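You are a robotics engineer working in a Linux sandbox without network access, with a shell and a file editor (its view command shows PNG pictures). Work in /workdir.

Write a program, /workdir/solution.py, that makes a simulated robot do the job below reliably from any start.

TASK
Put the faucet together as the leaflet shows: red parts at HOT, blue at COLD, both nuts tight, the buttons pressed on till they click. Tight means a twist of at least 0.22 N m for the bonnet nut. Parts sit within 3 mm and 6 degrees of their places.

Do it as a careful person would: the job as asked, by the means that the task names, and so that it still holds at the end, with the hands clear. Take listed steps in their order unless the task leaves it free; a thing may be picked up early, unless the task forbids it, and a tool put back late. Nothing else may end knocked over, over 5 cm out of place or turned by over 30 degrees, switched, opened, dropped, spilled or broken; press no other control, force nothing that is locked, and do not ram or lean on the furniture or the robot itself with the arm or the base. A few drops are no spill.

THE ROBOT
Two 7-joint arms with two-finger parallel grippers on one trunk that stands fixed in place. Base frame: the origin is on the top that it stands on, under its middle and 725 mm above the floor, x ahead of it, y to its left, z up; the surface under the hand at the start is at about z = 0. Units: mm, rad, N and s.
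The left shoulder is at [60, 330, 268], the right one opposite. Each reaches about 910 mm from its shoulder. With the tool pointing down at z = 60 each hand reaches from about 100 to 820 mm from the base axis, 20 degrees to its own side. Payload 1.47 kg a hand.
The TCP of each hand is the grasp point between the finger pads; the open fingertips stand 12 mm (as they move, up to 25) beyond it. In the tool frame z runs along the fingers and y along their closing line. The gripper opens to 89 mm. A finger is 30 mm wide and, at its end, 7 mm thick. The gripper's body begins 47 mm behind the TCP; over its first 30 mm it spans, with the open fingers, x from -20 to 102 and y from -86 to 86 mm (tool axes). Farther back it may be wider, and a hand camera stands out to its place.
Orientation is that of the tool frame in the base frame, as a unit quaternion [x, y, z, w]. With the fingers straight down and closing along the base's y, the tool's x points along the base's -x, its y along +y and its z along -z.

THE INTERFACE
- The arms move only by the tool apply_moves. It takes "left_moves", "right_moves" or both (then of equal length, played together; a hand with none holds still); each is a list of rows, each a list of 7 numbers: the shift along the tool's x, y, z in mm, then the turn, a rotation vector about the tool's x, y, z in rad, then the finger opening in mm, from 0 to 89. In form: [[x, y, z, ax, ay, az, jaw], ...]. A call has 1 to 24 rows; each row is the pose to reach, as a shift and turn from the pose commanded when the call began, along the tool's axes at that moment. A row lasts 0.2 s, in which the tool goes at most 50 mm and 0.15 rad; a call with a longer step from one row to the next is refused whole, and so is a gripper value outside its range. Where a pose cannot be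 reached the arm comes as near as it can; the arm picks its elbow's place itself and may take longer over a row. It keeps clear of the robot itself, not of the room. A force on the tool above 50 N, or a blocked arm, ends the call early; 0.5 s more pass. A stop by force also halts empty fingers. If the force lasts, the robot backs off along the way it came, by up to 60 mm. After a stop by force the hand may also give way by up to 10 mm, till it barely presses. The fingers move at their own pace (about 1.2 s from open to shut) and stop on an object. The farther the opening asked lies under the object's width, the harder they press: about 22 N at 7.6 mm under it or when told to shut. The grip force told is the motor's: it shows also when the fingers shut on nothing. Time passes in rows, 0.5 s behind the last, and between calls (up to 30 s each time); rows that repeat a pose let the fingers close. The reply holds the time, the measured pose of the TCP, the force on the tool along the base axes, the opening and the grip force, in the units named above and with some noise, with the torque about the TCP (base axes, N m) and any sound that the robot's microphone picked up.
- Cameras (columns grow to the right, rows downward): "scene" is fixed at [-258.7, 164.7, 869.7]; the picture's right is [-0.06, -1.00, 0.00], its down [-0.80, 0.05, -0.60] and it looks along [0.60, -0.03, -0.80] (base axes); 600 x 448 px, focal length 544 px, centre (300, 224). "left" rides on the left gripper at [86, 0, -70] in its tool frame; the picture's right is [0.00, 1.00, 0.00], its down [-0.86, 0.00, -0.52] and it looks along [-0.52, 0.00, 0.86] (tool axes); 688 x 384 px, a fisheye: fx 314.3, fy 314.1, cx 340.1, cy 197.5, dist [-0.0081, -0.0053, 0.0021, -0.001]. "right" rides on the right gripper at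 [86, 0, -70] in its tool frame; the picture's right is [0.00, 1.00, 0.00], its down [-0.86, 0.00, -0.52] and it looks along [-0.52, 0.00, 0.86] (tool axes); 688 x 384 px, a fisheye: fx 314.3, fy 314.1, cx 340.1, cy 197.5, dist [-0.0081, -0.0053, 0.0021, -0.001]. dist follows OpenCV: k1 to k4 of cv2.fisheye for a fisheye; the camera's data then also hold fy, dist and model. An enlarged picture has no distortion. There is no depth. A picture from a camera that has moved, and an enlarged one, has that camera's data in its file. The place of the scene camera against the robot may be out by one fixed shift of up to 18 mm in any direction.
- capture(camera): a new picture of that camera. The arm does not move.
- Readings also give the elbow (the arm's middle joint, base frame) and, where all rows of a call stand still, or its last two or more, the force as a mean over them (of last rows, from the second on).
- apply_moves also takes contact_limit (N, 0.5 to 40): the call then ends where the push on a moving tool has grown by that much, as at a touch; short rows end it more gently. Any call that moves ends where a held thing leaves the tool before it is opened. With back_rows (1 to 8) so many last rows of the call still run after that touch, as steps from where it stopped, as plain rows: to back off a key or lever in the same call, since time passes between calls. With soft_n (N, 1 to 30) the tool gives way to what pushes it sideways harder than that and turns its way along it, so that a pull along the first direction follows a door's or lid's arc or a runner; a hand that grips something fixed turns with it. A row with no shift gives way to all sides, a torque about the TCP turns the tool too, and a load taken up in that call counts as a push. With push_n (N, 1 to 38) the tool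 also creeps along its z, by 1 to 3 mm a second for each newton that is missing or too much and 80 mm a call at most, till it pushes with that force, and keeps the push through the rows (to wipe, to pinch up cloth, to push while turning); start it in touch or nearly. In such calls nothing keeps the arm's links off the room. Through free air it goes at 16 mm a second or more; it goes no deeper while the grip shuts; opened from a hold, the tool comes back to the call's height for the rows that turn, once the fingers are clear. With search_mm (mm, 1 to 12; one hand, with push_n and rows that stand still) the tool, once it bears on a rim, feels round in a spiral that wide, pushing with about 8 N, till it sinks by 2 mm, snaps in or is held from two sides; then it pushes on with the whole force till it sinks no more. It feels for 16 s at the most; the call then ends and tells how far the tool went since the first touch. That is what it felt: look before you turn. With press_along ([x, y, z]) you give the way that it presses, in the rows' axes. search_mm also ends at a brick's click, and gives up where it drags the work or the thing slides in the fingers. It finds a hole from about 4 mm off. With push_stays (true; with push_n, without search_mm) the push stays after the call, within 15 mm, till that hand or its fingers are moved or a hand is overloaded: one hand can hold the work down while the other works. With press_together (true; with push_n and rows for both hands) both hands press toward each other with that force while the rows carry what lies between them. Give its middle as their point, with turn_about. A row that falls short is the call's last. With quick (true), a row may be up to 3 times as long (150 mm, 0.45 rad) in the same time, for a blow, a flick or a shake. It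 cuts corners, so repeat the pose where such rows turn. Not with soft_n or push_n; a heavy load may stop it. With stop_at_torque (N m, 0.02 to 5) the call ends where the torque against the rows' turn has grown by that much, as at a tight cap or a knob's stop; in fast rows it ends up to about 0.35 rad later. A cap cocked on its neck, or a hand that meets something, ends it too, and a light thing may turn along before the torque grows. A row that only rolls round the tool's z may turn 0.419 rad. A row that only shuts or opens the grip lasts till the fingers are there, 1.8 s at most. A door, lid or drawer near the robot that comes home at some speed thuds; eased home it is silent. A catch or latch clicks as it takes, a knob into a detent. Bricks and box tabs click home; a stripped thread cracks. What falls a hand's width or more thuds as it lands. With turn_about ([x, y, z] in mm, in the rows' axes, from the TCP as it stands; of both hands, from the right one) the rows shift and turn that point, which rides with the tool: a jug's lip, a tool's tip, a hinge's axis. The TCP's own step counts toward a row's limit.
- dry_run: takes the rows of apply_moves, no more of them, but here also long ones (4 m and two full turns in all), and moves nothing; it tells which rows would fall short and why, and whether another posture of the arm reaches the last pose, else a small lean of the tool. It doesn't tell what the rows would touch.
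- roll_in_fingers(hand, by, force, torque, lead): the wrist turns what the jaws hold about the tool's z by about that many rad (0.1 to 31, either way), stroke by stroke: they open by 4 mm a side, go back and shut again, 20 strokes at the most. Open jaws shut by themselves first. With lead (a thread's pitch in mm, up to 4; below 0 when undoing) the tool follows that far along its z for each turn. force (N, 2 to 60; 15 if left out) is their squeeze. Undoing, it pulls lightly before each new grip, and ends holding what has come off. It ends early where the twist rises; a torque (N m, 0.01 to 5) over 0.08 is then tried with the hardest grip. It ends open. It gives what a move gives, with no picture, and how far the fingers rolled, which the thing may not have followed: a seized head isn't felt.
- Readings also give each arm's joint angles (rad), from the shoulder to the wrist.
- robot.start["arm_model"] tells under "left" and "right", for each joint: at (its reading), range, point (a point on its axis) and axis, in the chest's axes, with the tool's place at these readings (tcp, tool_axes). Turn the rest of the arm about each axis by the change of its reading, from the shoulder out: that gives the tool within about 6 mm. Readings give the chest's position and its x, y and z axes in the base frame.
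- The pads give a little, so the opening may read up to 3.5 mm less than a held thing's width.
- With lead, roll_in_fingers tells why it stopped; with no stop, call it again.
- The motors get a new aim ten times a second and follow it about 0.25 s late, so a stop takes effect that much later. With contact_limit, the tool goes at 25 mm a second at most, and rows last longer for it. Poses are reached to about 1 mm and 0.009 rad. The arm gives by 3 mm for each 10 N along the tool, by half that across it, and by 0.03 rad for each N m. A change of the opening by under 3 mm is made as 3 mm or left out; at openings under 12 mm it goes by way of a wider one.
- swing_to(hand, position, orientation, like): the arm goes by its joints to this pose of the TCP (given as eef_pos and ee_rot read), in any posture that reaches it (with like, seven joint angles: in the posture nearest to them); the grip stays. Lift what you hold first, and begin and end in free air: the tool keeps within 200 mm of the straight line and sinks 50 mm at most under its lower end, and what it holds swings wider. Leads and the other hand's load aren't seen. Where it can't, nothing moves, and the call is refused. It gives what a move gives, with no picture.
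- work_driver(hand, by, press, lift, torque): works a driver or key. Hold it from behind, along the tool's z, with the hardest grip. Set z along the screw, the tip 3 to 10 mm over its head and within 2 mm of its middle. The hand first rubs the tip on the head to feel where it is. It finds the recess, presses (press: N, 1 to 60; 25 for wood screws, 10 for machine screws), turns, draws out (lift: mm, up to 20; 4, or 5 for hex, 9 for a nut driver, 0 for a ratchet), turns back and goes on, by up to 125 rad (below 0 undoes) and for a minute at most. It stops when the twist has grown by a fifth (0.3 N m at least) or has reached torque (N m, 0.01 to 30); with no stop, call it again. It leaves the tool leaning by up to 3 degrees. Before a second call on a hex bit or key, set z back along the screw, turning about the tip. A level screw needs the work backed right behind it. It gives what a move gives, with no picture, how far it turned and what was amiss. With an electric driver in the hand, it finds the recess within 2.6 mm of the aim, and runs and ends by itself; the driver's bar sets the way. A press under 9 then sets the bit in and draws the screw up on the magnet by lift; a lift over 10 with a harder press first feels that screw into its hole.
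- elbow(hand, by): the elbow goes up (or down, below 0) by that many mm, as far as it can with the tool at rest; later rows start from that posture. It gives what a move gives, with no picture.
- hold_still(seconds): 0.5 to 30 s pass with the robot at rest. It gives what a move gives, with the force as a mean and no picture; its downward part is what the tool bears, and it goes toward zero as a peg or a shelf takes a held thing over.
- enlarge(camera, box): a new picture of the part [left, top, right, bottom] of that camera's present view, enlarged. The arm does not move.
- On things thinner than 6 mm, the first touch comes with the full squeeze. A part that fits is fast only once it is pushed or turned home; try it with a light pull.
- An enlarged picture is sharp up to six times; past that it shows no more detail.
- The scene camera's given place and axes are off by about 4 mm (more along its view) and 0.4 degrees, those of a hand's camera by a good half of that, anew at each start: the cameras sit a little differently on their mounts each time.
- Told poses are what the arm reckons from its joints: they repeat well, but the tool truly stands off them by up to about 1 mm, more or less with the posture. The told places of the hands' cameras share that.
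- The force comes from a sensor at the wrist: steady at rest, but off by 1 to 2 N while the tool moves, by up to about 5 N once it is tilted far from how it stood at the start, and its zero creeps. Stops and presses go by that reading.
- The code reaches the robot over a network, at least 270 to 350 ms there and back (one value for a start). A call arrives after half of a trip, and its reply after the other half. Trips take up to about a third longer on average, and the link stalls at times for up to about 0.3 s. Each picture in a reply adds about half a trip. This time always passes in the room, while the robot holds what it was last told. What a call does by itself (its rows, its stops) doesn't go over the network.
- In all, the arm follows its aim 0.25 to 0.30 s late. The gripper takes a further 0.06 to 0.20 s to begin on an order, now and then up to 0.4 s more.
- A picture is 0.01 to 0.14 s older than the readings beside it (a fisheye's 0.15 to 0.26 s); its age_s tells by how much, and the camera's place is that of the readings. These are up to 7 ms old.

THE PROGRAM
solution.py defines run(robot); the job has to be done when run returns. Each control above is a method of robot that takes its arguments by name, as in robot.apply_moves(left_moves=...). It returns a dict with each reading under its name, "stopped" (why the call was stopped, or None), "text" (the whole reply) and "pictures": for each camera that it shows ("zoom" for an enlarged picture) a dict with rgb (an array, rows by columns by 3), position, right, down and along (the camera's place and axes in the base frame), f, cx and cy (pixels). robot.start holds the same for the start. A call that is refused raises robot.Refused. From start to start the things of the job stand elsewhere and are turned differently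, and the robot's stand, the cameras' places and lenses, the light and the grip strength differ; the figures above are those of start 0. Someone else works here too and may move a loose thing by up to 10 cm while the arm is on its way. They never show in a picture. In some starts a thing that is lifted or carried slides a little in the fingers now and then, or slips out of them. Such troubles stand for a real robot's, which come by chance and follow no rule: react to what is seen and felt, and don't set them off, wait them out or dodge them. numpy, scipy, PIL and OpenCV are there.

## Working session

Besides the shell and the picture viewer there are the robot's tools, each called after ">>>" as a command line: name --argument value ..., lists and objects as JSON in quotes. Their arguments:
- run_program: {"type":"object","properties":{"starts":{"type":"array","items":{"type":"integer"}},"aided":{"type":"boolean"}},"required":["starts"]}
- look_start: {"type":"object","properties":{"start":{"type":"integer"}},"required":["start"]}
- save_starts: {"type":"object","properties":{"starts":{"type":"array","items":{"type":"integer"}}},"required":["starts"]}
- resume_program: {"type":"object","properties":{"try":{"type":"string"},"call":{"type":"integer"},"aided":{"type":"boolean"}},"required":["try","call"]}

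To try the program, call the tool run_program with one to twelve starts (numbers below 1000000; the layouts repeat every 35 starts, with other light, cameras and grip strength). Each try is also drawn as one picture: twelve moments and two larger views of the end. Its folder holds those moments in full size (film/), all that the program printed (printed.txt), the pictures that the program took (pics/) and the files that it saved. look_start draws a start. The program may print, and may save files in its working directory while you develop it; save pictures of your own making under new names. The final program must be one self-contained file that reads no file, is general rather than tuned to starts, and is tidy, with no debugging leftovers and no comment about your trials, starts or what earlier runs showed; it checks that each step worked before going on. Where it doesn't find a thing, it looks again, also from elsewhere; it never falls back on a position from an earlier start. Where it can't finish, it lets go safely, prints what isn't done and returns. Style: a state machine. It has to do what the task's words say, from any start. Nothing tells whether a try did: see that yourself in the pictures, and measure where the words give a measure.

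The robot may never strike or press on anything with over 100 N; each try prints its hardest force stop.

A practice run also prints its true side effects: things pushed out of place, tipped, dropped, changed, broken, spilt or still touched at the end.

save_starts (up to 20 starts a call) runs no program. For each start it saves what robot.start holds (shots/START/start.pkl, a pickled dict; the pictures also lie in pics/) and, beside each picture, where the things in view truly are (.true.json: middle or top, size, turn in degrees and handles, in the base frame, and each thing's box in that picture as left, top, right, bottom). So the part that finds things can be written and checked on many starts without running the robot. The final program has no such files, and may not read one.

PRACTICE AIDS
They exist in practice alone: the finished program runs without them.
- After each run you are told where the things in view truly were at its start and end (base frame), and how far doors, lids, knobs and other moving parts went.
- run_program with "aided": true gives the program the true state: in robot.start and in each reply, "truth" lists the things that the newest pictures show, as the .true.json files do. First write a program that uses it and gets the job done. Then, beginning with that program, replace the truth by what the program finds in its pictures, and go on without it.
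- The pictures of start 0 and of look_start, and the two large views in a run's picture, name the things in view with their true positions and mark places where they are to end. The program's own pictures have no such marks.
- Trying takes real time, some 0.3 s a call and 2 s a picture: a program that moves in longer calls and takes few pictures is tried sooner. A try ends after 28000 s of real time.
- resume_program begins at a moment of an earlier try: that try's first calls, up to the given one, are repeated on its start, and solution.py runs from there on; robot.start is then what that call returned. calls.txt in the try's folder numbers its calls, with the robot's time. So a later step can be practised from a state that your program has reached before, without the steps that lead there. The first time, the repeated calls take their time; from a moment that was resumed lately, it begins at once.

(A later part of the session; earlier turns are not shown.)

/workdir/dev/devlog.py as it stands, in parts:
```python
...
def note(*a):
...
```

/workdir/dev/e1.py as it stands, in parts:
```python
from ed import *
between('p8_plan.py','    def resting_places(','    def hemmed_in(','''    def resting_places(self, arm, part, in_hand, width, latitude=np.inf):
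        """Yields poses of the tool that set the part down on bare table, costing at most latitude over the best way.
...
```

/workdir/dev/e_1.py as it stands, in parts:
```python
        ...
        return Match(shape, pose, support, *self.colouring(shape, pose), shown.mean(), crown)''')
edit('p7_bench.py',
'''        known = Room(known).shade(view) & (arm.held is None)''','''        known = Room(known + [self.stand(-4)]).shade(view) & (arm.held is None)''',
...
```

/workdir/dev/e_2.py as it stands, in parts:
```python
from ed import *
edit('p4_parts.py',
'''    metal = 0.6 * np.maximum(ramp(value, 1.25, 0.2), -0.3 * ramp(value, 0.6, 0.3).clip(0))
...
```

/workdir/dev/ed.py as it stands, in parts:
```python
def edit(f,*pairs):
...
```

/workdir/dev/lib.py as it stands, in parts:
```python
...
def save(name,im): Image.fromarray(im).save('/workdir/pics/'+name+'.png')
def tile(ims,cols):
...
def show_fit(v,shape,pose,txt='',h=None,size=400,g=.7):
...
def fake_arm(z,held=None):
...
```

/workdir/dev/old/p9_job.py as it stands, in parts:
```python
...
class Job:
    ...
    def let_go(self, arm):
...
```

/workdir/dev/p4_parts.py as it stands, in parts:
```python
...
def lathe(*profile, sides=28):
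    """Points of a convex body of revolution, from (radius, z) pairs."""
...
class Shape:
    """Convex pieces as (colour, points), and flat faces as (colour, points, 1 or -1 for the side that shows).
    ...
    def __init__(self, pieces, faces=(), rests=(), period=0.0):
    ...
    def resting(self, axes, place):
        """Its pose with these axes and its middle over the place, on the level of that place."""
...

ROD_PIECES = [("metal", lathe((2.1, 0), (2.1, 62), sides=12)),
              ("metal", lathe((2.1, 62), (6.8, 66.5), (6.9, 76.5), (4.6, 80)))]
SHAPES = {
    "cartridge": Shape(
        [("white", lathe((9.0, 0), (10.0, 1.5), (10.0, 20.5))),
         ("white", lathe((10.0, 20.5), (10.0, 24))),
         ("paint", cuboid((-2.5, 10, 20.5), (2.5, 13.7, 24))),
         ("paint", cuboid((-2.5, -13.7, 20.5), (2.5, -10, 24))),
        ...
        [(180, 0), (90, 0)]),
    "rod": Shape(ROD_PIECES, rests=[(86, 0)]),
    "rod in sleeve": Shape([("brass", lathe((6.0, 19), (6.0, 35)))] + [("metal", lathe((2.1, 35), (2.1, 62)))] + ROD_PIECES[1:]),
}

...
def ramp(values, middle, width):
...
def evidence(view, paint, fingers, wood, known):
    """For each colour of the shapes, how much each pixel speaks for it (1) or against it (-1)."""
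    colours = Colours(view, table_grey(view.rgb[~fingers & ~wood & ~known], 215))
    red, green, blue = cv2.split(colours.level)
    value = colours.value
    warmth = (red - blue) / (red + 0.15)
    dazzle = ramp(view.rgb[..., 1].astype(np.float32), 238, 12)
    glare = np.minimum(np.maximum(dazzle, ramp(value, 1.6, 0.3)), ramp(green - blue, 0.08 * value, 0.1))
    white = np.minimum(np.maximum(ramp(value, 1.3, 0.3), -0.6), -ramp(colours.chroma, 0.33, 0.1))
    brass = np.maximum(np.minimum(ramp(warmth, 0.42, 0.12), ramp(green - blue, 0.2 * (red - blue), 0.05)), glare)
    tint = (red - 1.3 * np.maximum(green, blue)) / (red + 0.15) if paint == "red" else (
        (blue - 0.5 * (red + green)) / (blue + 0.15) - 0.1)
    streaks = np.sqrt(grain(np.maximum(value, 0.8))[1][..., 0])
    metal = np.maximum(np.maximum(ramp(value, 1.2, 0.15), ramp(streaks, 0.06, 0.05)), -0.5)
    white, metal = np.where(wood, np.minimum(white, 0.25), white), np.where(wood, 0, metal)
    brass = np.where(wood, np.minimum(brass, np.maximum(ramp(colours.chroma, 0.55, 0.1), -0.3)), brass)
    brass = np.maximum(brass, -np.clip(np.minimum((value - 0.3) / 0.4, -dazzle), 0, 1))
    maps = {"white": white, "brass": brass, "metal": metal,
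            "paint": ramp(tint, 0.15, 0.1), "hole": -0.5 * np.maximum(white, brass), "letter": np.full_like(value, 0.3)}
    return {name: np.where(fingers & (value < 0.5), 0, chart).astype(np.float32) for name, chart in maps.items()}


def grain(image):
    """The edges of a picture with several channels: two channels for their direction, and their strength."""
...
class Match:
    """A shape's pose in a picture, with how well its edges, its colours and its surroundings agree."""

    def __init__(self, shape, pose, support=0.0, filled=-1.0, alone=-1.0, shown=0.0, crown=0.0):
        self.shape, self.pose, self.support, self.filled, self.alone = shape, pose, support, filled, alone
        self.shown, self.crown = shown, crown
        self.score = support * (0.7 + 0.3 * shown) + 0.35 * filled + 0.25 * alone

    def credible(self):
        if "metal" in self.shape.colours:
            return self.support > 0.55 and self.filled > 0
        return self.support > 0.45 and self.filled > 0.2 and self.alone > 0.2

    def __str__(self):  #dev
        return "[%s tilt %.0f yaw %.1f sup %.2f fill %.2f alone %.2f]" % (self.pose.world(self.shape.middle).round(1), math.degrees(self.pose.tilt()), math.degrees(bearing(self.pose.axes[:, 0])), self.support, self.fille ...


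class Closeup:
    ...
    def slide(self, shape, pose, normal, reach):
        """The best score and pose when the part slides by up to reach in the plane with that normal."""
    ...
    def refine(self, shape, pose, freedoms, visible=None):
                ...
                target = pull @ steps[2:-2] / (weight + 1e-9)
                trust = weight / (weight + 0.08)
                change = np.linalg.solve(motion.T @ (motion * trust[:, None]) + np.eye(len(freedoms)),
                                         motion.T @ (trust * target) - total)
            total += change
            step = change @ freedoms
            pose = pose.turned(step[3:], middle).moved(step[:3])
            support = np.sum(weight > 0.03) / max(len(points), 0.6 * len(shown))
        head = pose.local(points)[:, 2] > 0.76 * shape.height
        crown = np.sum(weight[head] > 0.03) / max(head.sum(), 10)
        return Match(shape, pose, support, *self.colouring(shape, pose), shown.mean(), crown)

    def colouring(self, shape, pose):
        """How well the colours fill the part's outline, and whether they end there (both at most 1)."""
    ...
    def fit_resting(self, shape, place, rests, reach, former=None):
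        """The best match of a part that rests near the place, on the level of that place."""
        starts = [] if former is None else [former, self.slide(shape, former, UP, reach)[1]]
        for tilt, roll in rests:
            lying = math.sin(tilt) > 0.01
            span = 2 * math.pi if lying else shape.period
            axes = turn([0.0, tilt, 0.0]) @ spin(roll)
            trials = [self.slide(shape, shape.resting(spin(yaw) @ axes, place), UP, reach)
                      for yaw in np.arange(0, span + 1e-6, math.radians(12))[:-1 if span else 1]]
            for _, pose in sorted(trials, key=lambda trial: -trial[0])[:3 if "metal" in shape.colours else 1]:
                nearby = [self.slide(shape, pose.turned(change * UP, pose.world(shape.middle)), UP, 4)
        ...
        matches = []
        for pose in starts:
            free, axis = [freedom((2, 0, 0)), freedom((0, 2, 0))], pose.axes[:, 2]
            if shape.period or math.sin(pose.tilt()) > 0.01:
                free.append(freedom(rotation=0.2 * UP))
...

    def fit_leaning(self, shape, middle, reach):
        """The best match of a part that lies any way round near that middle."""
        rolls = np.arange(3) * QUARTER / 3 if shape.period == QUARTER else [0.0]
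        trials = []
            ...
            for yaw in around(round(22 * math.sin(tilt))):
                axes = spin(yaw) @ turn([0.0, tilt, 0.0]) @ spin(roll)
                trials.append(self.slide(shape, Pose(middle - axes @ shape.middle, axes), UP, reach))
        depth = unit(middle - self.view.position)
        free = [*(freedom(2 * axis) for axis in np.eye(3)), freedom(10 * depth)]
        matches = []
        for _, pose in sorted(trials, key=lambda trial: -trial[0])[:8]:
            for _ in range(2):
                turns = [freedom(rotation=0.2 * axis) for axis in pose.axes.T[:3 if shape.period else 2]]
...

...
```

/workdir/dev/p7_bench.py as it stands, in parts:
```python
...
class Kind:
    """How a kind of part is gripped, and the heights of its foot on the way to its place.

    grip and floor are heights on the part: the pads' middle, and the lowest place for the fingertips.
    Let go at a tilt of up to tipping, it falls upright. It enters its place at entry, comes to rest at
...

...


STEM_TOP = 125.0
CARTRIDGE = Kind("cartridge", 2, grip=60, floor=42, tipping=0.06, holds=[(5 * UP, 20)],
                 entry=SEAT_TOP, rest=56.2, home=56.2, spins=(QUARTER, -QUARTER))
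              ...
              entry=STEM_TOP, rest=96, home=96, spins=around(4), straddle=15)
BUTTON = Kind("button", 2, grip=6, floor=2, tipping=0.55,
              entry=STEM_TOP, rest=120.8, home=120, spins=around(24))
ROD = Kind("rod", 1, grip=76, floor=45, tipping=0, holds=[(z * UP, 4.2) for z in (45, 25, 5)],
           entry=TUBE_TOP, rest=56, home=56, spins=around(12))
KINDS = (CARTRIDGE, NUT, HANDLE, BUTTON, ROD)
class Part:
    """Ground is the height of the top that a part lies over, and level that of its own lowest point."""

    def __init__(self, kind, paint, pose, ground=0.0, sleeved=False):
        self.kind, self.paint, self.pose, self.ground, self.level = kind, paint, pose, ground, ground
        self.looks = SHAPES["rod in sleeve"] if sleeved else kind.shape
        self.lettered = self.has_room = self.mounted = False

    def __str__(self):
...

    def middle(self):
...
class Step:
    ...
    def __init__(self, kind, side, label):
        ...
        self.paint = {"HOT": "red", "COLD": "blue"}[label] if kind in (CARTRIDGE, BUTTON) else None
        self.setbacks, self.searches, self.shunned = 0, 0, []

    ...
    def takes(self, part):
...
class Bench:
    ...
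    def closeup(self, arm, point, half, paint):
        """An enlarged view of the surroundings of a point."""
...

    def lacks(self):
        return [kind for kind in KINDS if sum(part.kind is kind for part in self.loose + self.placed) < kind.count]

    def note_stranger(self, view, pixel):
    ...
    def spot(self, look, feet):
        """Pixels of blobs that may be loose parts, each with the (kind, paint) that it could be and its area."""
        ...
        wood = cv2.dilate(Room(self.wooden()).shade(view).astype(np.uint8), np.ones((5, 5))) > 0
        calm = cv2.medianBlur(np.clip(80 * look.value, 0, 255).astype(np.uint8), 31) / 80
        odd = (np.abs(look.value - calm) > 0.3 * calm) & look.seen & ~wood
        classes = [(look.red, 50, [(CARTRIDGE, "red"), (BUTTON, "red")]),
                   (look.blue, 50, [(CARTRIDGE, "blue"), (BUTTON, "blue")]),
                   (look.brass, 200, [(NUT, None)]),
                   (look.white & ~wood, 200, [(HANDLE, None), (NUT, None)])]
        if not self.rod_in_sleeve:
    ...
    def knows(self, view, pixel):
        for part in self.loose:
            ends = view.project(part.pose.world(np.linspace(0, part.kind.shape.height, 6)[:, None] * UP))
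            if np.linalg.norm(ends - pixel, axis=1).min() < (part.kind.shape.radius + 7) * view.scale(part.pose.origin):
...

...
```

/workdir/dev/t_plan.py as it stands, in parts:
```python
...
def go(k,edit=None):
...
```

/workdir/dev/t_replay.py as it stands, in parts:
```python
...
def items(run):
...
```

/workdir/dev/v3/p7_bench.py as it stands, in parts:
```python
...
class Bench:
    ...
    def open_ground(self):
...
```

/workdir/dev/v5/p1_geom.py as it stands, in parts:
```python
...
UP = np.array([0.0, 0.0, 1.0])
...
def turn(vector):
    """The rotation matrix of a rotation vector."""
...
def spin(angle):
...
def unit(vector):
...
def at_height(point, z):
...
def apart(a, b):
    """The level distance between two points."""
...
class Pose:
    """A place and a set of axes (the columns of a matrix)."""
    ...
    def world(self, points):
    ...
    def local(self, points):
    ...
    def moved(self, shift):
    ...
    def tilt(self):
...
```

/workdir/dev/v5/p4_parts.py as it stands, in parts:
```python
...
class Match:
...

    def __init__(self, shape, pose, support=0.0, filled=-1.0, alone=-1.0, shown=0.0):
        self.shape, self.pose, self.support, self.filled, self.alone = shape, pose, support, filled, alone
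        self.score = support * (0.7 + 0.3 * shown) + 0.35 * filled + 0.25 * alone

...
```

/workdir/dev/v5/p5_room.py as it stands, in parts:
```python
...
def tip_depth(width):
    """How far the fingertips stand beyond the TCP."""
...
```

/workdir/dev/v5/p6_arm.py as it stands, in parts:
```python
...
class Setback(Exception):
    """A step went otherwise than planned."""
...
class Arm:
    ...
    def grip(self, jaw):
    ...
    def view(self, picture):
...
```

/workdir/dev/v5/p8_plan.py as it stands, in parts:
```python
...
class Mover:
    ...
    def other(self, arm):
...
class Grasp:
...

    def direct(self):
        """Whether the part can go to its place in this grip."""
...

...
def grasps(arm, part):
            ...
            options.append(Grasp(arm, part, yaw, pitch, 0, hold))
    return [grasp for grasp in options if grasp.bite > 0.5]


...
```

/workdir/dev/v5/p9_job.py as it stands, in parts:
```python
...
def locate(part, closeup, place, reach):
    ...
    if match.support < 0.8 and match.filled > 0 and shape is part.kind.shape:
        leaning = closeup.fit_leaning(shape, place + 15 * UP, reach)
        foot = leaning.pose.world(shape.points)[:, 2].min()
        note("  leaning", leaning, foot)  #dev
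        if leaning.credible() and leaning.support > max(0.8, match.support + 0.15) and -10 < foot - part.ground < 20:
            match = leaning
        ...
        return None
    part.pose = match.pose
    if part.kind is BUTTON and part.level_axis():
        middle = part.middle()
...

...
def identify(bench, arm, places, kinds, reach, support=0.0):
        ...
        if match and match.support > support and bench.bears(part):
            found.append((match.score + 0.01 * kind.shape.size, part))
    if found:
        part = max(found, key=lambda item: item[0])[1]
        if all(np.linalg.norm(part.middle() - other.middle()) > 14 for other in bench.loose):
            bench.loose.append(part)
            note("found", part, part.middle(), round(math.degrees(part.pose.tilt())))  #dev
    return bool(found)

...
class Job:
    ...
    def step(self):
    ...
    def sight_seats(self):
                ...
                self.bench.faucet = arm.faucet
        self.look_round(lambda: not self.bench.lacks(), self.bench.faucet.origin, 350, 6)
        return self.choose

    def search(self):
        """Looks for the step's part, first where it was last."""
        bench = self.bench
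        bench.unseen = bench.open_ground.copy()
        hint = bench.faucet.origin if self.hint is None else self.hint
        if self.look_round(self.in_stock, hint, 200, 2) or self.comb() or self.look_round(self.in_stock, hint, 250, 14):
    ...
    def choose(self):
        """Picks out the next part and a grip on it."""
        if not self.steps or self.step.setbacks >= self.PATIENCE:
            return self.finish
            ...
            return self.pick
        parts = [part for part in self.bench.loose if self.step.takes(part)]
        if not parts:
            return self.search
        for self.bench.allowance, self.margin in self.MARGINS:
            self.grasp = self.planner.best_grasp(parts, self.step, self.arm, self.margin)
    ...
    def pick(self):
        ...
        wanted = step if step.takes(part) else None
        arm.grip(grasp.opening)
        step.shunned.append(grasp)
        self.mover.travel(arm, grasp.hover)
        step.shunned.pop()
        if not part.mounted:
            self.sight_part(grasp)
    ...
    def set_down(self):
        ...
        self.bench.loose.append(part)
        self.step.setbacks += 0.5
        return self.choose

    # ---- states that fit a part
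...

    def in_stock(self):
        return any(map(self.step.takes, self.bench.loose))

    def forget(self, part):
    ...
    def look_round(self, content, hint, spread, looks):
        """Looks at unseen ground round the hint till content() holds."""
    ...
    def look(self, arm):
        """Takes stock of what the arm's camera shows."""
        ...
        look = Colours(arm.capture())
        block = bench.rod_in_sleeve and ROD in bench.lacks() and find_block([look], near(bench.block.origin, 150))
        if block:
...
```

View /workdir/pics/w.png

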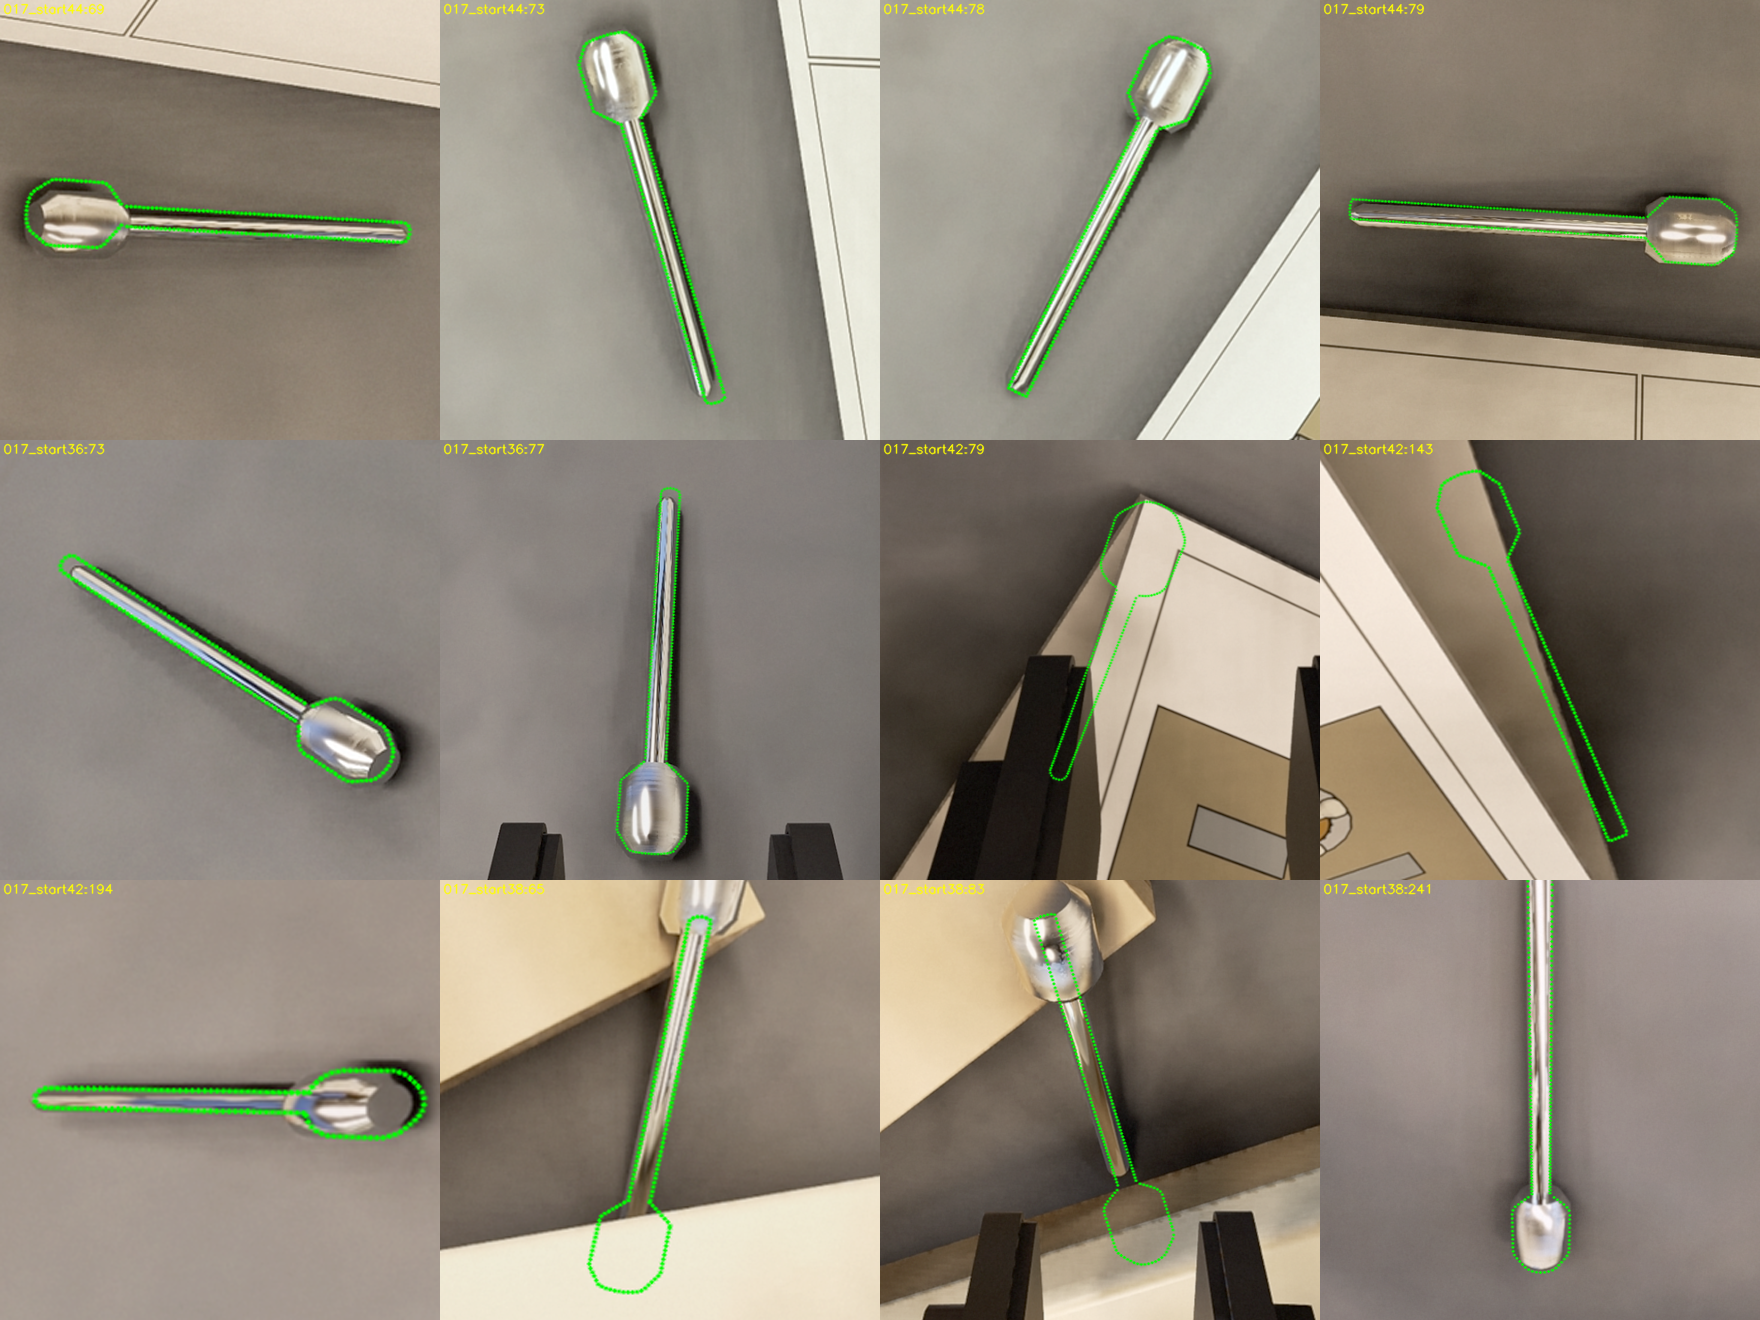

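```bash
cd /workdir/dev; cat > e_3.py <<'E'
from ed import *
edit('p4_parts.py',
'''    streaks = np.sqrt(grain(np.maximum(value, 0.8))[1][..., 0])
    metal = np.maximum(np.maximum(ramp(value, 1.2, 0.15), ramp(streaks, 0.06, 0.05)), -0.5)
    white, metal = np.where(wood, np.minimum(white, 0.25), white), np.where(wood, 0, metal)
''','''    streaks = ramp(np.sqrt(grain(np.maximum(value, 0.8))[1][..., 0]), 0.06, 0.05).clip(-0.5)
    metal = np.where(wood, 0.7 * streaks, np.maximum(ramp(value, 1.2, 0.15), streaks))
    white = np.where(wood, np.minimum(white, 0.25), white)
''',
'''    def __init__(self, shape, pose, support=0.0, filled=-1.0, alone=-1.0, shown=0.0, crown=0.0):
        self.shape, self.pose, self.support, self.filled, self.alone = shape, pose, support, filled, alone
        self.shown, self.crown = shown, crown
''','''    def __init__(self, shape, pose, support=0.0, filled=-1.0, alone=-1.0, shown=0.0):
        self.shape, self.pose, self.support, self.filled, self.alone = shape, pose, support, filled, alone
''',
''' + " shown %.2f crown %.2f" % (self.shown, self.crown)  #dev''','''  #dev''',
'''        head = pose.local(points)[:, 2] > 0.76 * shape.height
        crown = np.sum(weight[head] > 0.03) / max(head.sum(), 10)
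        return Match(shape, pose, support, *self.colouring(shape, pose), shown.mean(), crown)''',
'''        if shape is SHAPES["rod"] and visible is None:
            knob = weight[pose.local(points)[:, 2] > ROD_NECK] > 0.03
            support = 0.6 * support + 0.4 * knob.sum() / max(len(knob), 20)
        return Match(shape, pose, support, *self.colouring(shape, pose), shown.mean())''',
'''ROD_PIECES = [("metal", lathe((2.1, 0), (2.1, 62), sides=12)),
              ("metal", lathe((2.1, 62), (6.8, 66.5), (6.9, 76.5), (4.6, 80)))]
''','''ROD_NECK = 62.0
KNOB = ("metal", lathe((2.1, ROD_NECK), (6.8, 66.5), (6.9, 76.5), (4.6, 80)))
''',
'''    "rod": Shape(ROD_PIECES, rests=[(86, 0)]),
    "rod in sleeve": Shape([("brass", lathe((6.0, 19), (6.0, 35)))] + [("metal", lathe((2.1, 35), (2.1, 62)))] + ROD_PIECES[1:]),
''','''    "rod": Shape([("metal", lathe((2.1, 0), (2.1, ROD_NECK), sides=12)), KNOB], rests=[(86, 0)]),
    "rod in sleeve": Shape([("brass", lathe((6.0, 19), (6.0, 35))), ("metal", lathe((2.1, 35), (2.1, ROD_NECK))), KNOB]),
''',
'''        if "metal" in self.shape.colours:
            return self.support > 0.55 and self.filled > 0
        return self.support > 0.45 and self.filled > 0.2 and self.alone > 0.2
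''','''        """Whether the thing is there; a plain button is easily taken for a piece of something else."""
        bar = 1.3 if self.shape is SHAPES["button"] else 0.95
        return self.support > 0.5 and self.support + 0.3 * (min(self.filled, 0.6) + self.alone) > bar
''')
E
python3 e_3.py
cat > t_rod2.py <<'E'
from t_replay import *
ims=[]
for run,ns in (('017_start38',(62,65,80,83,95,96,117,238)),):
    for b,state,z,ks in items(run):
        if z['n'] in ns:
            c=b.closeup(fake_arm(z),z['point'],0,None); pl=at_height(z['point'],0); r=45 if state=='search' else 18
            m=c.fit_resting(ROD.shape,pl,ROD.shape.rests[1:],r); l=c.fit_leaning(ROD.shape,pl+15*UP,r); foot=l.pose.world(ROD.shape.points)[:,2].min()
            s=l.pose.world(ROD.shape.middle)-c.view.position; p=l.pose.moved(s*(0-foot)/s[2])
            print(run,z['n'],m,'\n     ',l,'foot %.1f'%foot,p.origin,p.world([0,0,72])); ims.append(show_fit(c.view,ROD.shape,l.pose,run+':%d'%z['n'],size=440))
save('w',tile(ims,4))
E
export OMP_NUM_THREADS=1; timeout 300 python3 t_rod2.py & timeout 300 python3 t_replay.py rod 0/1 '017_*' | grep -E 'sup (0.[5-9]|1)|Error' | cut -c1-170; wait
```

```text
017_start38 62 [[369.2 -33.3   4.9] tilt 86 yaw 45.7 sup 0.40 fill 0.64 alone 0.86] 
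      [[335.9 -13.6   9.9] tilt 66 yaw 120.1 sup 0.79 fill 0.56 alone 0.50] foot -8.0 [357.39 -42.5    1.92] [320.73  12.33  30.79]
017_start38 65 [[337.5  -0.6   4.9] tilt 86 yaw 114.8 sup 0.66 fill 0.71 alone 0.43] 
      [[336.6  -6.1  12.1] tilt 48 yaw 127.2 sup 0.74 fill 0.72 alone 0.38] foot -16.1 [354.19 -35.77   1.56] [316.45   2.29  49.63]
017_start38 80 [[340.   -4.4   4.9] tilt 86 yaw 113.3 sup 0.51 fill 0.57 alone 0.49] 
      [[337.6  -5.9   8.2] tilt 52 yaw 126.8 sup 0.78 fill 0.58 alone 0.50] foot -17.8 [352.76 -36.38   1.66] [314.57   6.06  45.53]
017_start38 83 [[343.1 -22.6   4.9] tilt 86 yaw 127.3 sup 0.57 fill 0.57 alone 0.64] 
      [[335.3 -12.7   5.4] tilt 168 yaw 0.0 sup 0.76 fill 0.57 alone 0.61] foot -34.7 [338.51   2.94  79.11] [323.06   4.27   8.8 ]
017_start38 95 [[339.   -3.7   4.9] tilt 86 yaw 111.9 sup 0.63 fill 0.62 alone 0.46] 
      [[334.  -13.3  21.9] tilt 56 yaw 121.7 sup 0.86 fill 0.61 alone 0.48] foot -2.4 [354.01 -40.02   1.73] [316.65   6.24  42.32]
017_start38 96 [[339.1  -3.7   4.9] tilt 86 yaw 111.9 sup 0.64 fill 0.63 alone 0.48] 
      [[336.9  -5.1   8.8] tilt 49 yaw 127.0 sup 0.77 fill 0.64 alone 0.41] foot -18.9 [352.24 -35.2    1.58] [314.19   3.86  48.61]
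017_start38 117 [[343.  -22.6   4.9] tilt 86 yaw 127.6 sup 0.57 fill 0.59 alone 0.66] 
      [[335.1 -12.7   5.4] tilt 167 yaw 0.0 sup 0.76 fill 0.58 alone 0.60] foot -34.6 [339.27   2.72  78.91] [322.78   4.31   8.84]
017_start38 238 [[342.9 -22.2   4.9] tilt 86 yaw 127.2 sup 0.58 fill 0.59 alone 0.65] 
      [[335.1 -12.4   5.4] tilt 167 yaw 0.0 sup 0.72 fill 0.58 alone 0.63] foot -34.6 [338.49   2.89  79.07] [322.89   4.64   8.8 ]
017_start36:73 search - rod 0 [[685.6 210.1   4.9] tilt 86 yaw -150.6 sup 0.67 fill 0.82 alone 0.95]
017_start36:77 pick - rod 0 [[685.7 210.3   4.9] tilt 86 yaw -150.7 sup 0.94 fill 0.81 alone 1.00]
017_start38:80 search - rod 0 [[340.   -4.4   4.9] tilt 86 yaw 113.3 sup 0.51 fill 0.57 alone 0.49]
017_start38:83 pick - rod 0 [[343.1 -22.6   4.9] tilt 86 yaw 127.3 sup 0.57 fill 0.57 alone 0.64]
017_start38:117 pick - rod 0 [[343.  -22.6   4.9] tilt 86 yaw 127.6 sup 0.57 fill 0.59 alone 0.66]
017_start38:238 pick - rod 0 [[342.9 -22.2   4.9] tilt 86 yaw 127.2 sup 0.58 fill 0.59 alone 0.65]
017_start38:241 pick - rod 0 [[196.6 189.4   4.9] tilt 86 yaw 75.8 sup 0.74 fill 0.90 alone 0.81]
017_start39:56 pick - rod 24 [[219.2 -31.8  28.9] tilt 86 yaw -38.8 sup 0.63 fill -0.07 alone 0.95]
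017_start42:194 search - rod 0 [[586.4 398.    4.9] tilt 86 yaw -132.3 sup 0.56 fill 0.41 alone 0.77]
017_start44:69 search - rod 0 [[ 403.5 -137.6    4.9] tilt 86 yaw 50.3 sup 0.69 fill 0.67 alone 0.97]
017_start44:70 search - rod 0 [[ 403.5 -137.7    4.9] tilt 86 yaw 50.3 sup 0.65 fill 0.70 alone 0.99]
017_start44:73 search - rod 0 [[ 403.4 -138.     4.9] tilt 86 yaw 52.8 sup 0.73 fill 0.62 alone 1.00]
017_start44:78 search - rod 0 [[ 404.1 -135.9    4.9] tilt 86 yaw 52.6 sup 0.86 fill 0.77 alone 1.00]
017_start44:79 pick - rod 0 [[ 402.3 -135.4    4.9] tilt 86 yaw 50.5 sup 0.86 fill 0.64 alone 0.88]
017_start44:85 pick - rod 0 [[ 391.8 -165.7    4.9] tilt 86 yaw 50.9 sup 0.86 fill 0.57 alone 0.94]
017_start44:92 pick - rod 0 [[ 391.6 -165.5    4.9] tilt 86 yaw 50.9 sup 0.84 fill 0.56 alone 0.94]
```

View /workdir/pics/w.png

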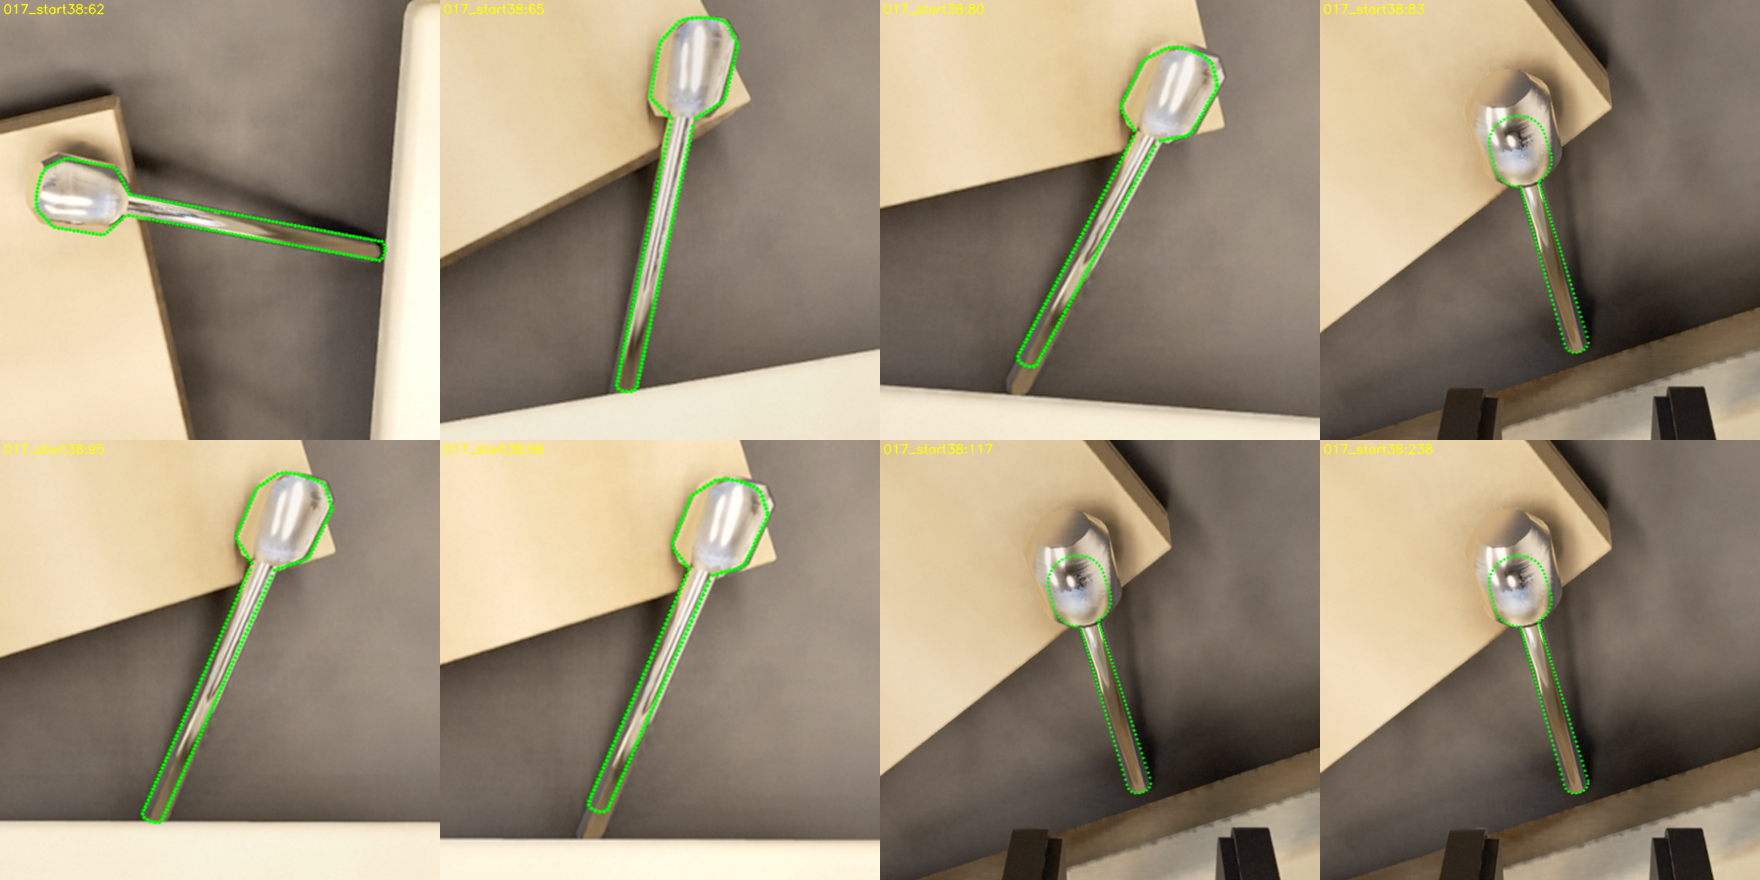

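```bash
cd /workdir/dev; cat > e_4.py <<'E'
from ed import *
edit('p4_parts.py',
'''    def fit_leaning(self, shape, middle, reach):
        """The best match of a part that lies any way round near that middle."""
''','''    def fit_leaning(self, shape, place, reach, former=None):
        """The best match of a part that lies any way round near the place, on or over its level."""
''',
'''                axes = spin(yaw) @ turn([0.0, tilt, 0.0]) @ spin(roll)
                trials.append(self.slide(shape, Pose(middle - axes @ shape.middle, axes), UP, reach))
        depth = unit(middle - self.view.position)
''','''                start = shape.resting(spin(yaw) @ turn([0.0, tilt, 0.0]) @ spin(roll), place + 2 * UP)
                trials.append(self.slide(shape, start, UP, reach))
        starts = [pose for _, pose in sorted(trials, key=lambda trial: -trial[0])[:8]]
        starts += [] if former is None else [self.slide(shape, former, UP, reach)[1]]
        depth = unit(place - self.view.position)
''',
'''        for _, pose in sorted(trials, key=lambda trial: -trial[0])[:8]:
            for _ in range(2):''','''        for pose in starts:
            for _ in range(2):''')
edit('p9_job.py',
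'closeup.fit_leaning(shape, place + 15 * UP, reach)','closeup.fit_leaning(shape, place, reach, part.pose)',
'max(0.8, match.support + 0.15)','max(0.72, match.support + 0.12)',
'''    part.pose = match.pose
    if part.kind is BUTTON''','''    part.pose, part.merit = match.pose, match.score + 0.01 * shape.size
    if part.kind is BUTTON''',
'''            found.append((match.score + 0.01 * kind.shape.size, part))
    if found:
        part = max(found, key=lambda item: item[0])[1]
        if all(np.linalg.norm(part.middle() - other.middle()) > 14 for other in bench.loose):
            bench.loose.append(part)
            note("found", part, part.middle(), round(math.degrees(part.pose.tilt())))  #dev
''','''            found.append(part)
    if found:
        bench.enter(max(found, key=lambda part: part.merit))
''',
'''        """Looks for the step's part, first where it was last."""
        bench = self.bench
        bench.unseen = bench.open_ground.copy()
''','''        """Looks for the step's part, first where it was last; parts that it may have been taken for are seen anew."""
        bench = self.bench
        bench.unseen = bench.open_ground.copy()
        for part in bench.loose:
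            part.doubted = part.paint == self.step.paint and not part.mounted
''',
'''        parts = [part for part in self.bench.loose if self.step.takes(part)]
        if not parts:
            return self.search
''','''        parts = self.bench.stock(self.step)
        if not parts or not (self.in_stock() or self.step.searches):
            return self.search
''',
'''    def in_stock(self):
        return any(map(self.step.takes, self.bench.loose))
''','''    def in_stock(self):
        return self.bench.missing(self.step.kind, self.step.paint) <= 0
''',
'''        self.look_round(lambda: not self.bench.lacks(), self.bench.faucet.origin, 350, 6)
''','''        self.look_round(lambda: all(self.bench.missing(step.kind, step.paint) <= 0 for step in self.steps),
                        self.bench.faucet.origin, 350, 6)
''',
'''bench.rod_in_sleeve and ROD in bench.lacks() and find_block''','''bench.rod_in_sleeve and bench.missing(ROD, None) > 0 and find_block''',
'''            arm.grip(grasp.opening)
            arm.go(grasp.hover)
            raise Setback(f"the fingers didn't close on the {part}")''','''            step.shunned.append(grasp)
            arm.let_go()
            arm.go(grasp.hover)
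            raise Setback(f"the fingers didn't close on the {part}")''',
'''        self.step.setbacks += 0.5
        return self.choose
''','''        self.step.regrips += 1
        self.step.setbacks = min(self.step.setbacks, self.PATIENCE - 5)
        return self.choose
''',
'''        if not self.steps or self.step.setbacks >= self.PATIENCE:''','''        if not self.steps or max(self.step.setbacks, self.step.regrips) >= self.PATIENCE:''')
edit('p7_bench.py',
'''    """Ground is the height of the top that a part lies over, and level that of its own lowest point."""
''','''    """Ground is the height of the top that a part lies over, and level that of its own lowest point.

    Merit tells how well it has been made out; a mounted part sits at its place on the faucet, but not home."""
''',
'''        self.lettered = self.has_room = self.mounted = False
''','''        self.lettered = self.has_room = self.mounted = self.doubted = False
        self.merit = 0.0
''',
'''        self.setbacks, self.searches, self.shunned = 0, 0, []''','''        self.setbacks, self.searches, self.regrips, self.shunned = 0, 0, 0, []''',
'''    def lacks(self):
        return [kind for kind in KINDS if sum(part.kind is kind for part in self.loose + self.placed) < kind.count]
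''','''    def enter(self, part):
        """Lists a loose part in place of whatever was made out less well at that spot."""
        rivals = [other for other in self.loose if other.paint == part.paint and apart(other.middle(), part.middle()) < 24]
        if all(other.doubted or other.merit < part.merit for other in rivals):
            self.loose = [other for other in self.loose if other not in rivals] + [part]
            note("found", part, part.middle(), round(math.degrees(part.pose.tilt())))  #dev

    def missing(self, kind, paint):
        """How many such parts have yet to be found."""
        return kind.count - sum(part.kind is kind and part.paint == paint for part in self.loose + self.placed)

    def stock(self, step):
        """The loose parts to choose from for a step: one that is in its way, or else the best made out."""
        parts = sorted(filter(step.takes, self.loose), key=lambda part: -part.merit)
        return [part for part in parts if part.mounted] or parts[:len(parts) + self.missing(step.kind, step.paint)]
''',
'''        for part in self.loose:
            ends = view''','''        for part in (part for part in self.loose if not part.doubted):
            ends = view''',
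'''CARTRIDGE = Kind("cartridge", 2,''','''CARTRIDGE = Kind("cartridge", 1,''',
'''BUTTON = Kind("button", 2,''','''BUTTON = Kind("button", 1,''',
'''    grip and floor are heights on the part:''','''    There are count of them in each colour.
    grip and floor are heights on the part:''',
'''        calm = cv2.medianBlur(np.clip(80 * look.value, 0, 255).astype(np.uint8), 31) / 80
        odd = (np.abs(look.value - calm) > 0.3 * calm) & look.seen & ~wood
''','''        close, wide = (cv2.medianBlur(np.clip(80 * look.value, 0, 255).astype(np.uint8), size) / 80 for size in (31, 71))
        odd = (np.abs(look.value - close) > 0.3 * close) & look.seen & ~wood
''',
'''(look.white & ~wood, 200,''','''(look.white & ~wood & (look.value > np.minimum(1.2 * wide, 1.9)), 200,''')
edit('p8_plan.py',
'''    def direct(self):''','''    def sound(self):
        """Whether the pads get a hold of the part, and of no wider piece of it than the one meant."""
        kind = self.part.kind
        x, y, z = self.tool.local(self.part.pose.world(kind.shape.points)).T
        between = y[(np.abs(x) < 16.5) & (z < tip_depth(self.width) + 1)]
        if kind is CARTRIDGE and np.any(np.abs(between) > self.width / 2 + 1.5):
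            return False
        return self.bite > 0.5 and not (self.lengthwise and kind is ROD)

    def direct(self):''',
'''    return [grasp for grasp in options if grasp.bite > 0.5]''','''    return [grasp for grasp in options if grasp.sound()]''')
E
python3 e_4.py; cat t_plan.py | head -70; cat t_mdrop.py; cat par.sh
```

```text
from lib import *
import time
class Refused(Exception): pass
class Mock:
    Refused=Refused
    def __init__(s,k):
        s.start=pickle.load(open(f'/workdir/shots/{k}/start.pkl','rb')); s.start.pop('truth',None); s.st={k:v for k,v in s.start.items() if k.startswith(('left_','right_'))}; s.t=0; s.swings=0; s.job=None; s.bad=[]
    def rep(s,**k): return dict(s.st,time_s=s.t,stopped=None,text='',**k) if 'stopped' not in k else dict(s.st,time_s=s.t,**k)
    def put(s,h,p,R,q): s.st[h+'_eef_pos']=np.array(p); s.st[h+'_ee_rot']=Rotation.from_matrix(R).as_quat(); s.st[h+'_joint angles']=q
    def swing_to(s,hand,position,orientation,like):
        s.t+=1.2+1.0*np.abs(np.array(like)-s.st[hand+'_joint angles']).max(); s.swings+=1; s.put(hand,position,Rotation.from_quat(orientation).as_matrix(),np.array(like)); return s.rep()
    def apply_moves(s,left_moves=None,right_moves=None,**o):
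        h='left' if left_moves else 'right'; rows=np.array(left_moves or right_moves); arm=s.job.arms[h=='right']
        d=np.diff(np.vstack([np.zeros(7),rows]),axis=0); assert np.linalg.norm(d[:,:3],axis=1).max()<=50 and np.linalg.norm(d[:,3:6],axis=1).max()<=.15 and len(rows)<=24
        g=arm.aim.carrying(Pose(rows[-1,:3],turn(rows[-1,3:6]))); stop=None
        if 'contact_limit' in o and arm.held and apart(g.carrying(arm.in_hand).origin,s.job.step.place(arm.faucet,0))<3 and len(rows)>5: g=g.moved(5*UP); stop='touch'
        q=arm.chain.posture(g.origin,g.axes,arm.joints)
        if q is None: s.bad.append(('unreach',g.origin)); q=arm.joints
        s.put(h,g.origin,g.axes,q); s.t+=.8+.2*len(rows)
        j=rows[-1,6]; s.st[h+'_width']=j if j else s.job.grasp.width
        return s.rep(stopped=stop,text='')
    def roll_in_fingers(s,hand,**k): s.st[hand+'_width']=58; s.t+=90; return dict(s.rep(stopped='twist',text='fingers rolled: 19'),**{'fingers rolled':19})
    def hold_still(s,**k): return s.rep()
NAMES={'cartridge':CARTRIDGE,'nut':NUT,'handle':HANDLE,'button':BUTTON,'rod':ROD}
class J(Job):
    def survey(s):
        looks=[Colours(v) for v in survey_views(s.k)]
        for arm in s.arms:
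            axes=pointing_down(math.pi,LOOK_DOWN); st=Pose([330,arm.sign*170,540]-axes@arm.mount.origin,axes); arm.swing(st,arm.posture(st))
        F,hot=find_faucet(looks); Lf=find_leaflet(looks,F); B=find_block(looks,near(F.origin,600)&~near(F.world([25,0,0]),120))
        s.bench=Bench(F,Lf,B,looks); sides=((hot,'HOT'),(-hot,'COLD')); s.mover=Mover(s.robot,s.arms,s.bench); s.planner=Planner(s.mover)
        s.steps=[Step(kind,*side) for kind in KINDS[:-1] for side in sides]+[Step(ROD,0,'the middle')]; s.bench.note_rod()
        for t in truth(s.k):
            n=t['name'].split(); kind=NAMES.get(n[-1])
            if kind and kind is not ROD:
                ax=spin(math.radians(t['yaw'])) if not t['tilt'] else spin(math.radians(-55))@turn([0,math.radians(t['tilt']),0])
                p=Part(kind,n[0] if n[0] in('red','blue') else None,kind.shape.resting(ax,at_height(t['centre'],0))); p.lettered=kind is BUTTON; s.bench.loose.append(p)
        return s.sight_seats
    def seats_by(s,arm):
        F=s.bench.faucet; out=bearing(F.origin-arm.chain.shoulder)
        for yaw,h in ((135,230),(45,190),(-45,230),(-135,190)):
            tool=Pose(F.world([0,0,h]),pointing_down(out+arm.sign*math.radians(yaw)))
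            if fits(arm,s.mover.room(),tool,89,15) is None: print('   calib pose bad',arm.name,yaw)
            else: s.mover.travel(arm,tool)
        return np.zeros(6),F
    def sight_part(s,*a): pass
    def sight_grip(s,*a): pass
    def inspect(s,arm): arm.held.pose=arm.tool.carrying(arm.in_hand)
    def excess(s): return 0
    def captive(s,arm): return True
    def check(s):
        s.arm.held and s.arm.let_go(); s.mover.rise(s.arm,CRUISE+8); s.bench.placed.append(s.part); s.steps.pop(0); return s.choose
    def search(s): return s.finish
    def pick(s):
        g=s.grasp; s.out.append('%s%s%s(%.0f)'%(g.arm.name[0].upper(),g.part.kind.name[0],'' if g.direct() else ' p%.0f s%.0f'%(math.degrees(g.pitch),g.shift),g.gap)); return Job.pick(s)
def go(k,edit=None):
    t=time.time(); r=Mock(k); j=J(r); j.k=k; j.out=[]; r.job=j; st=j.survey
    while st:
        try: st=st()
        except Setback as e: st=j.after(e)
        if edit and j.bench: edit(j); edit=None
    print(k,' '.join(j.out),'sim %.0f swings %d cpu %.0f'%(r.t,r.swings,time.time()-t),r.bad or '')
if __name__=='__main__':
    for k in map(int,sys.argv[1:]): go(k)
from mdrop import *
if not os.path.exists('/tmp/fitted.pkl'):
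    out=[]
    for e in drops():
        if not e['z']: continue
        b=fake_bench(e['F'],e['B'],e['L']); c=e['centre']; l=e['F'].local(c); kind=KIND[e['kind']]
        if c[2]>50 and abs(abs(l[1])-51)<3 and abs(l[0])<7: continue
        cu=b.closeup(fake_arm(e['z']),c,62,e['paint']); p=Part(kind,e['paint'],None,40 if c[2]>40 else 0)
        m=locate(p,cu,c+[5,-5,0],25)
        if not m: print('not located',e['tag']); continue
        if np.linalg.norm(p.middle()-c)>3.5 or abs(math.degrees(p.pose.tilt())-e['truth']['tilt'])>8: print('off',e['tag'],p.middle()-c,math.degrees(p.pose.tilt()),e['truth']['tilt'])
        out.append(dict(tag=e['tag'],kind=e['kind'],paint=e['paint'],i=e['i'],k=e['k'],F=(e['F'].origin,e['F'].yaw),pose=(p.pose.origin,p.pose.axes),ground=p.ground,level=p.level,lettered=p.lettered))
    pickle.dump(out,open('/tmp/fitted.pkl','wb')); sys.exit()
import io
E=pickle.load(open('/tmp/fitted.pkl','rb'))
if sys.argv[3:]: E=[e for e in E if e['tag'].split()[0] in sys.argv[3:]]
for e in E[int(sys.argv[1])::int(sys.argv[2])]:
    e['F']=Frame(*e['F']); e['pose']=Pose(*e['pose']); k=e['k']%35
    t=time.time(); r=Mock(k); j=JD(r); j.k=k; j.e=e; j.out=[]; r.job=j; st=j.survey; buf=io.StringIO()
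    with contextlib.redirect_stdout(buf):
        while st:
            try: st=st()
            except Setback as x: j.out.append('[%s]'%str(x)[:22]); st=j.after(x)
    print('%-15s'%e['tag'],'OK  ' if j.steps==[] else 'FAIL',e['F'].local(e['pose'].world(KIND[e['kind']].shape.middle)).round(0),'t%.0f'%math.degrees(e['pose'].tilt()),' '.join(j.out),'cpu %.0f'%(time.time()-t),r.bad or '',flush=True)
#!/bin/bash
# par.sh script args : runs "script 0 2 args" and "script 1 2 args" side by side
s=$1; shift; export OMP_NUM_THREADS=1
timeout 560 python3 $s 0 2 "$@" > /tmp/o0 2>&1 & timeout 560 python3 $s 1 2 "$@" > /tmp/o1 2>&1; wait; cat /tmp/o0 /tmp/o1
```

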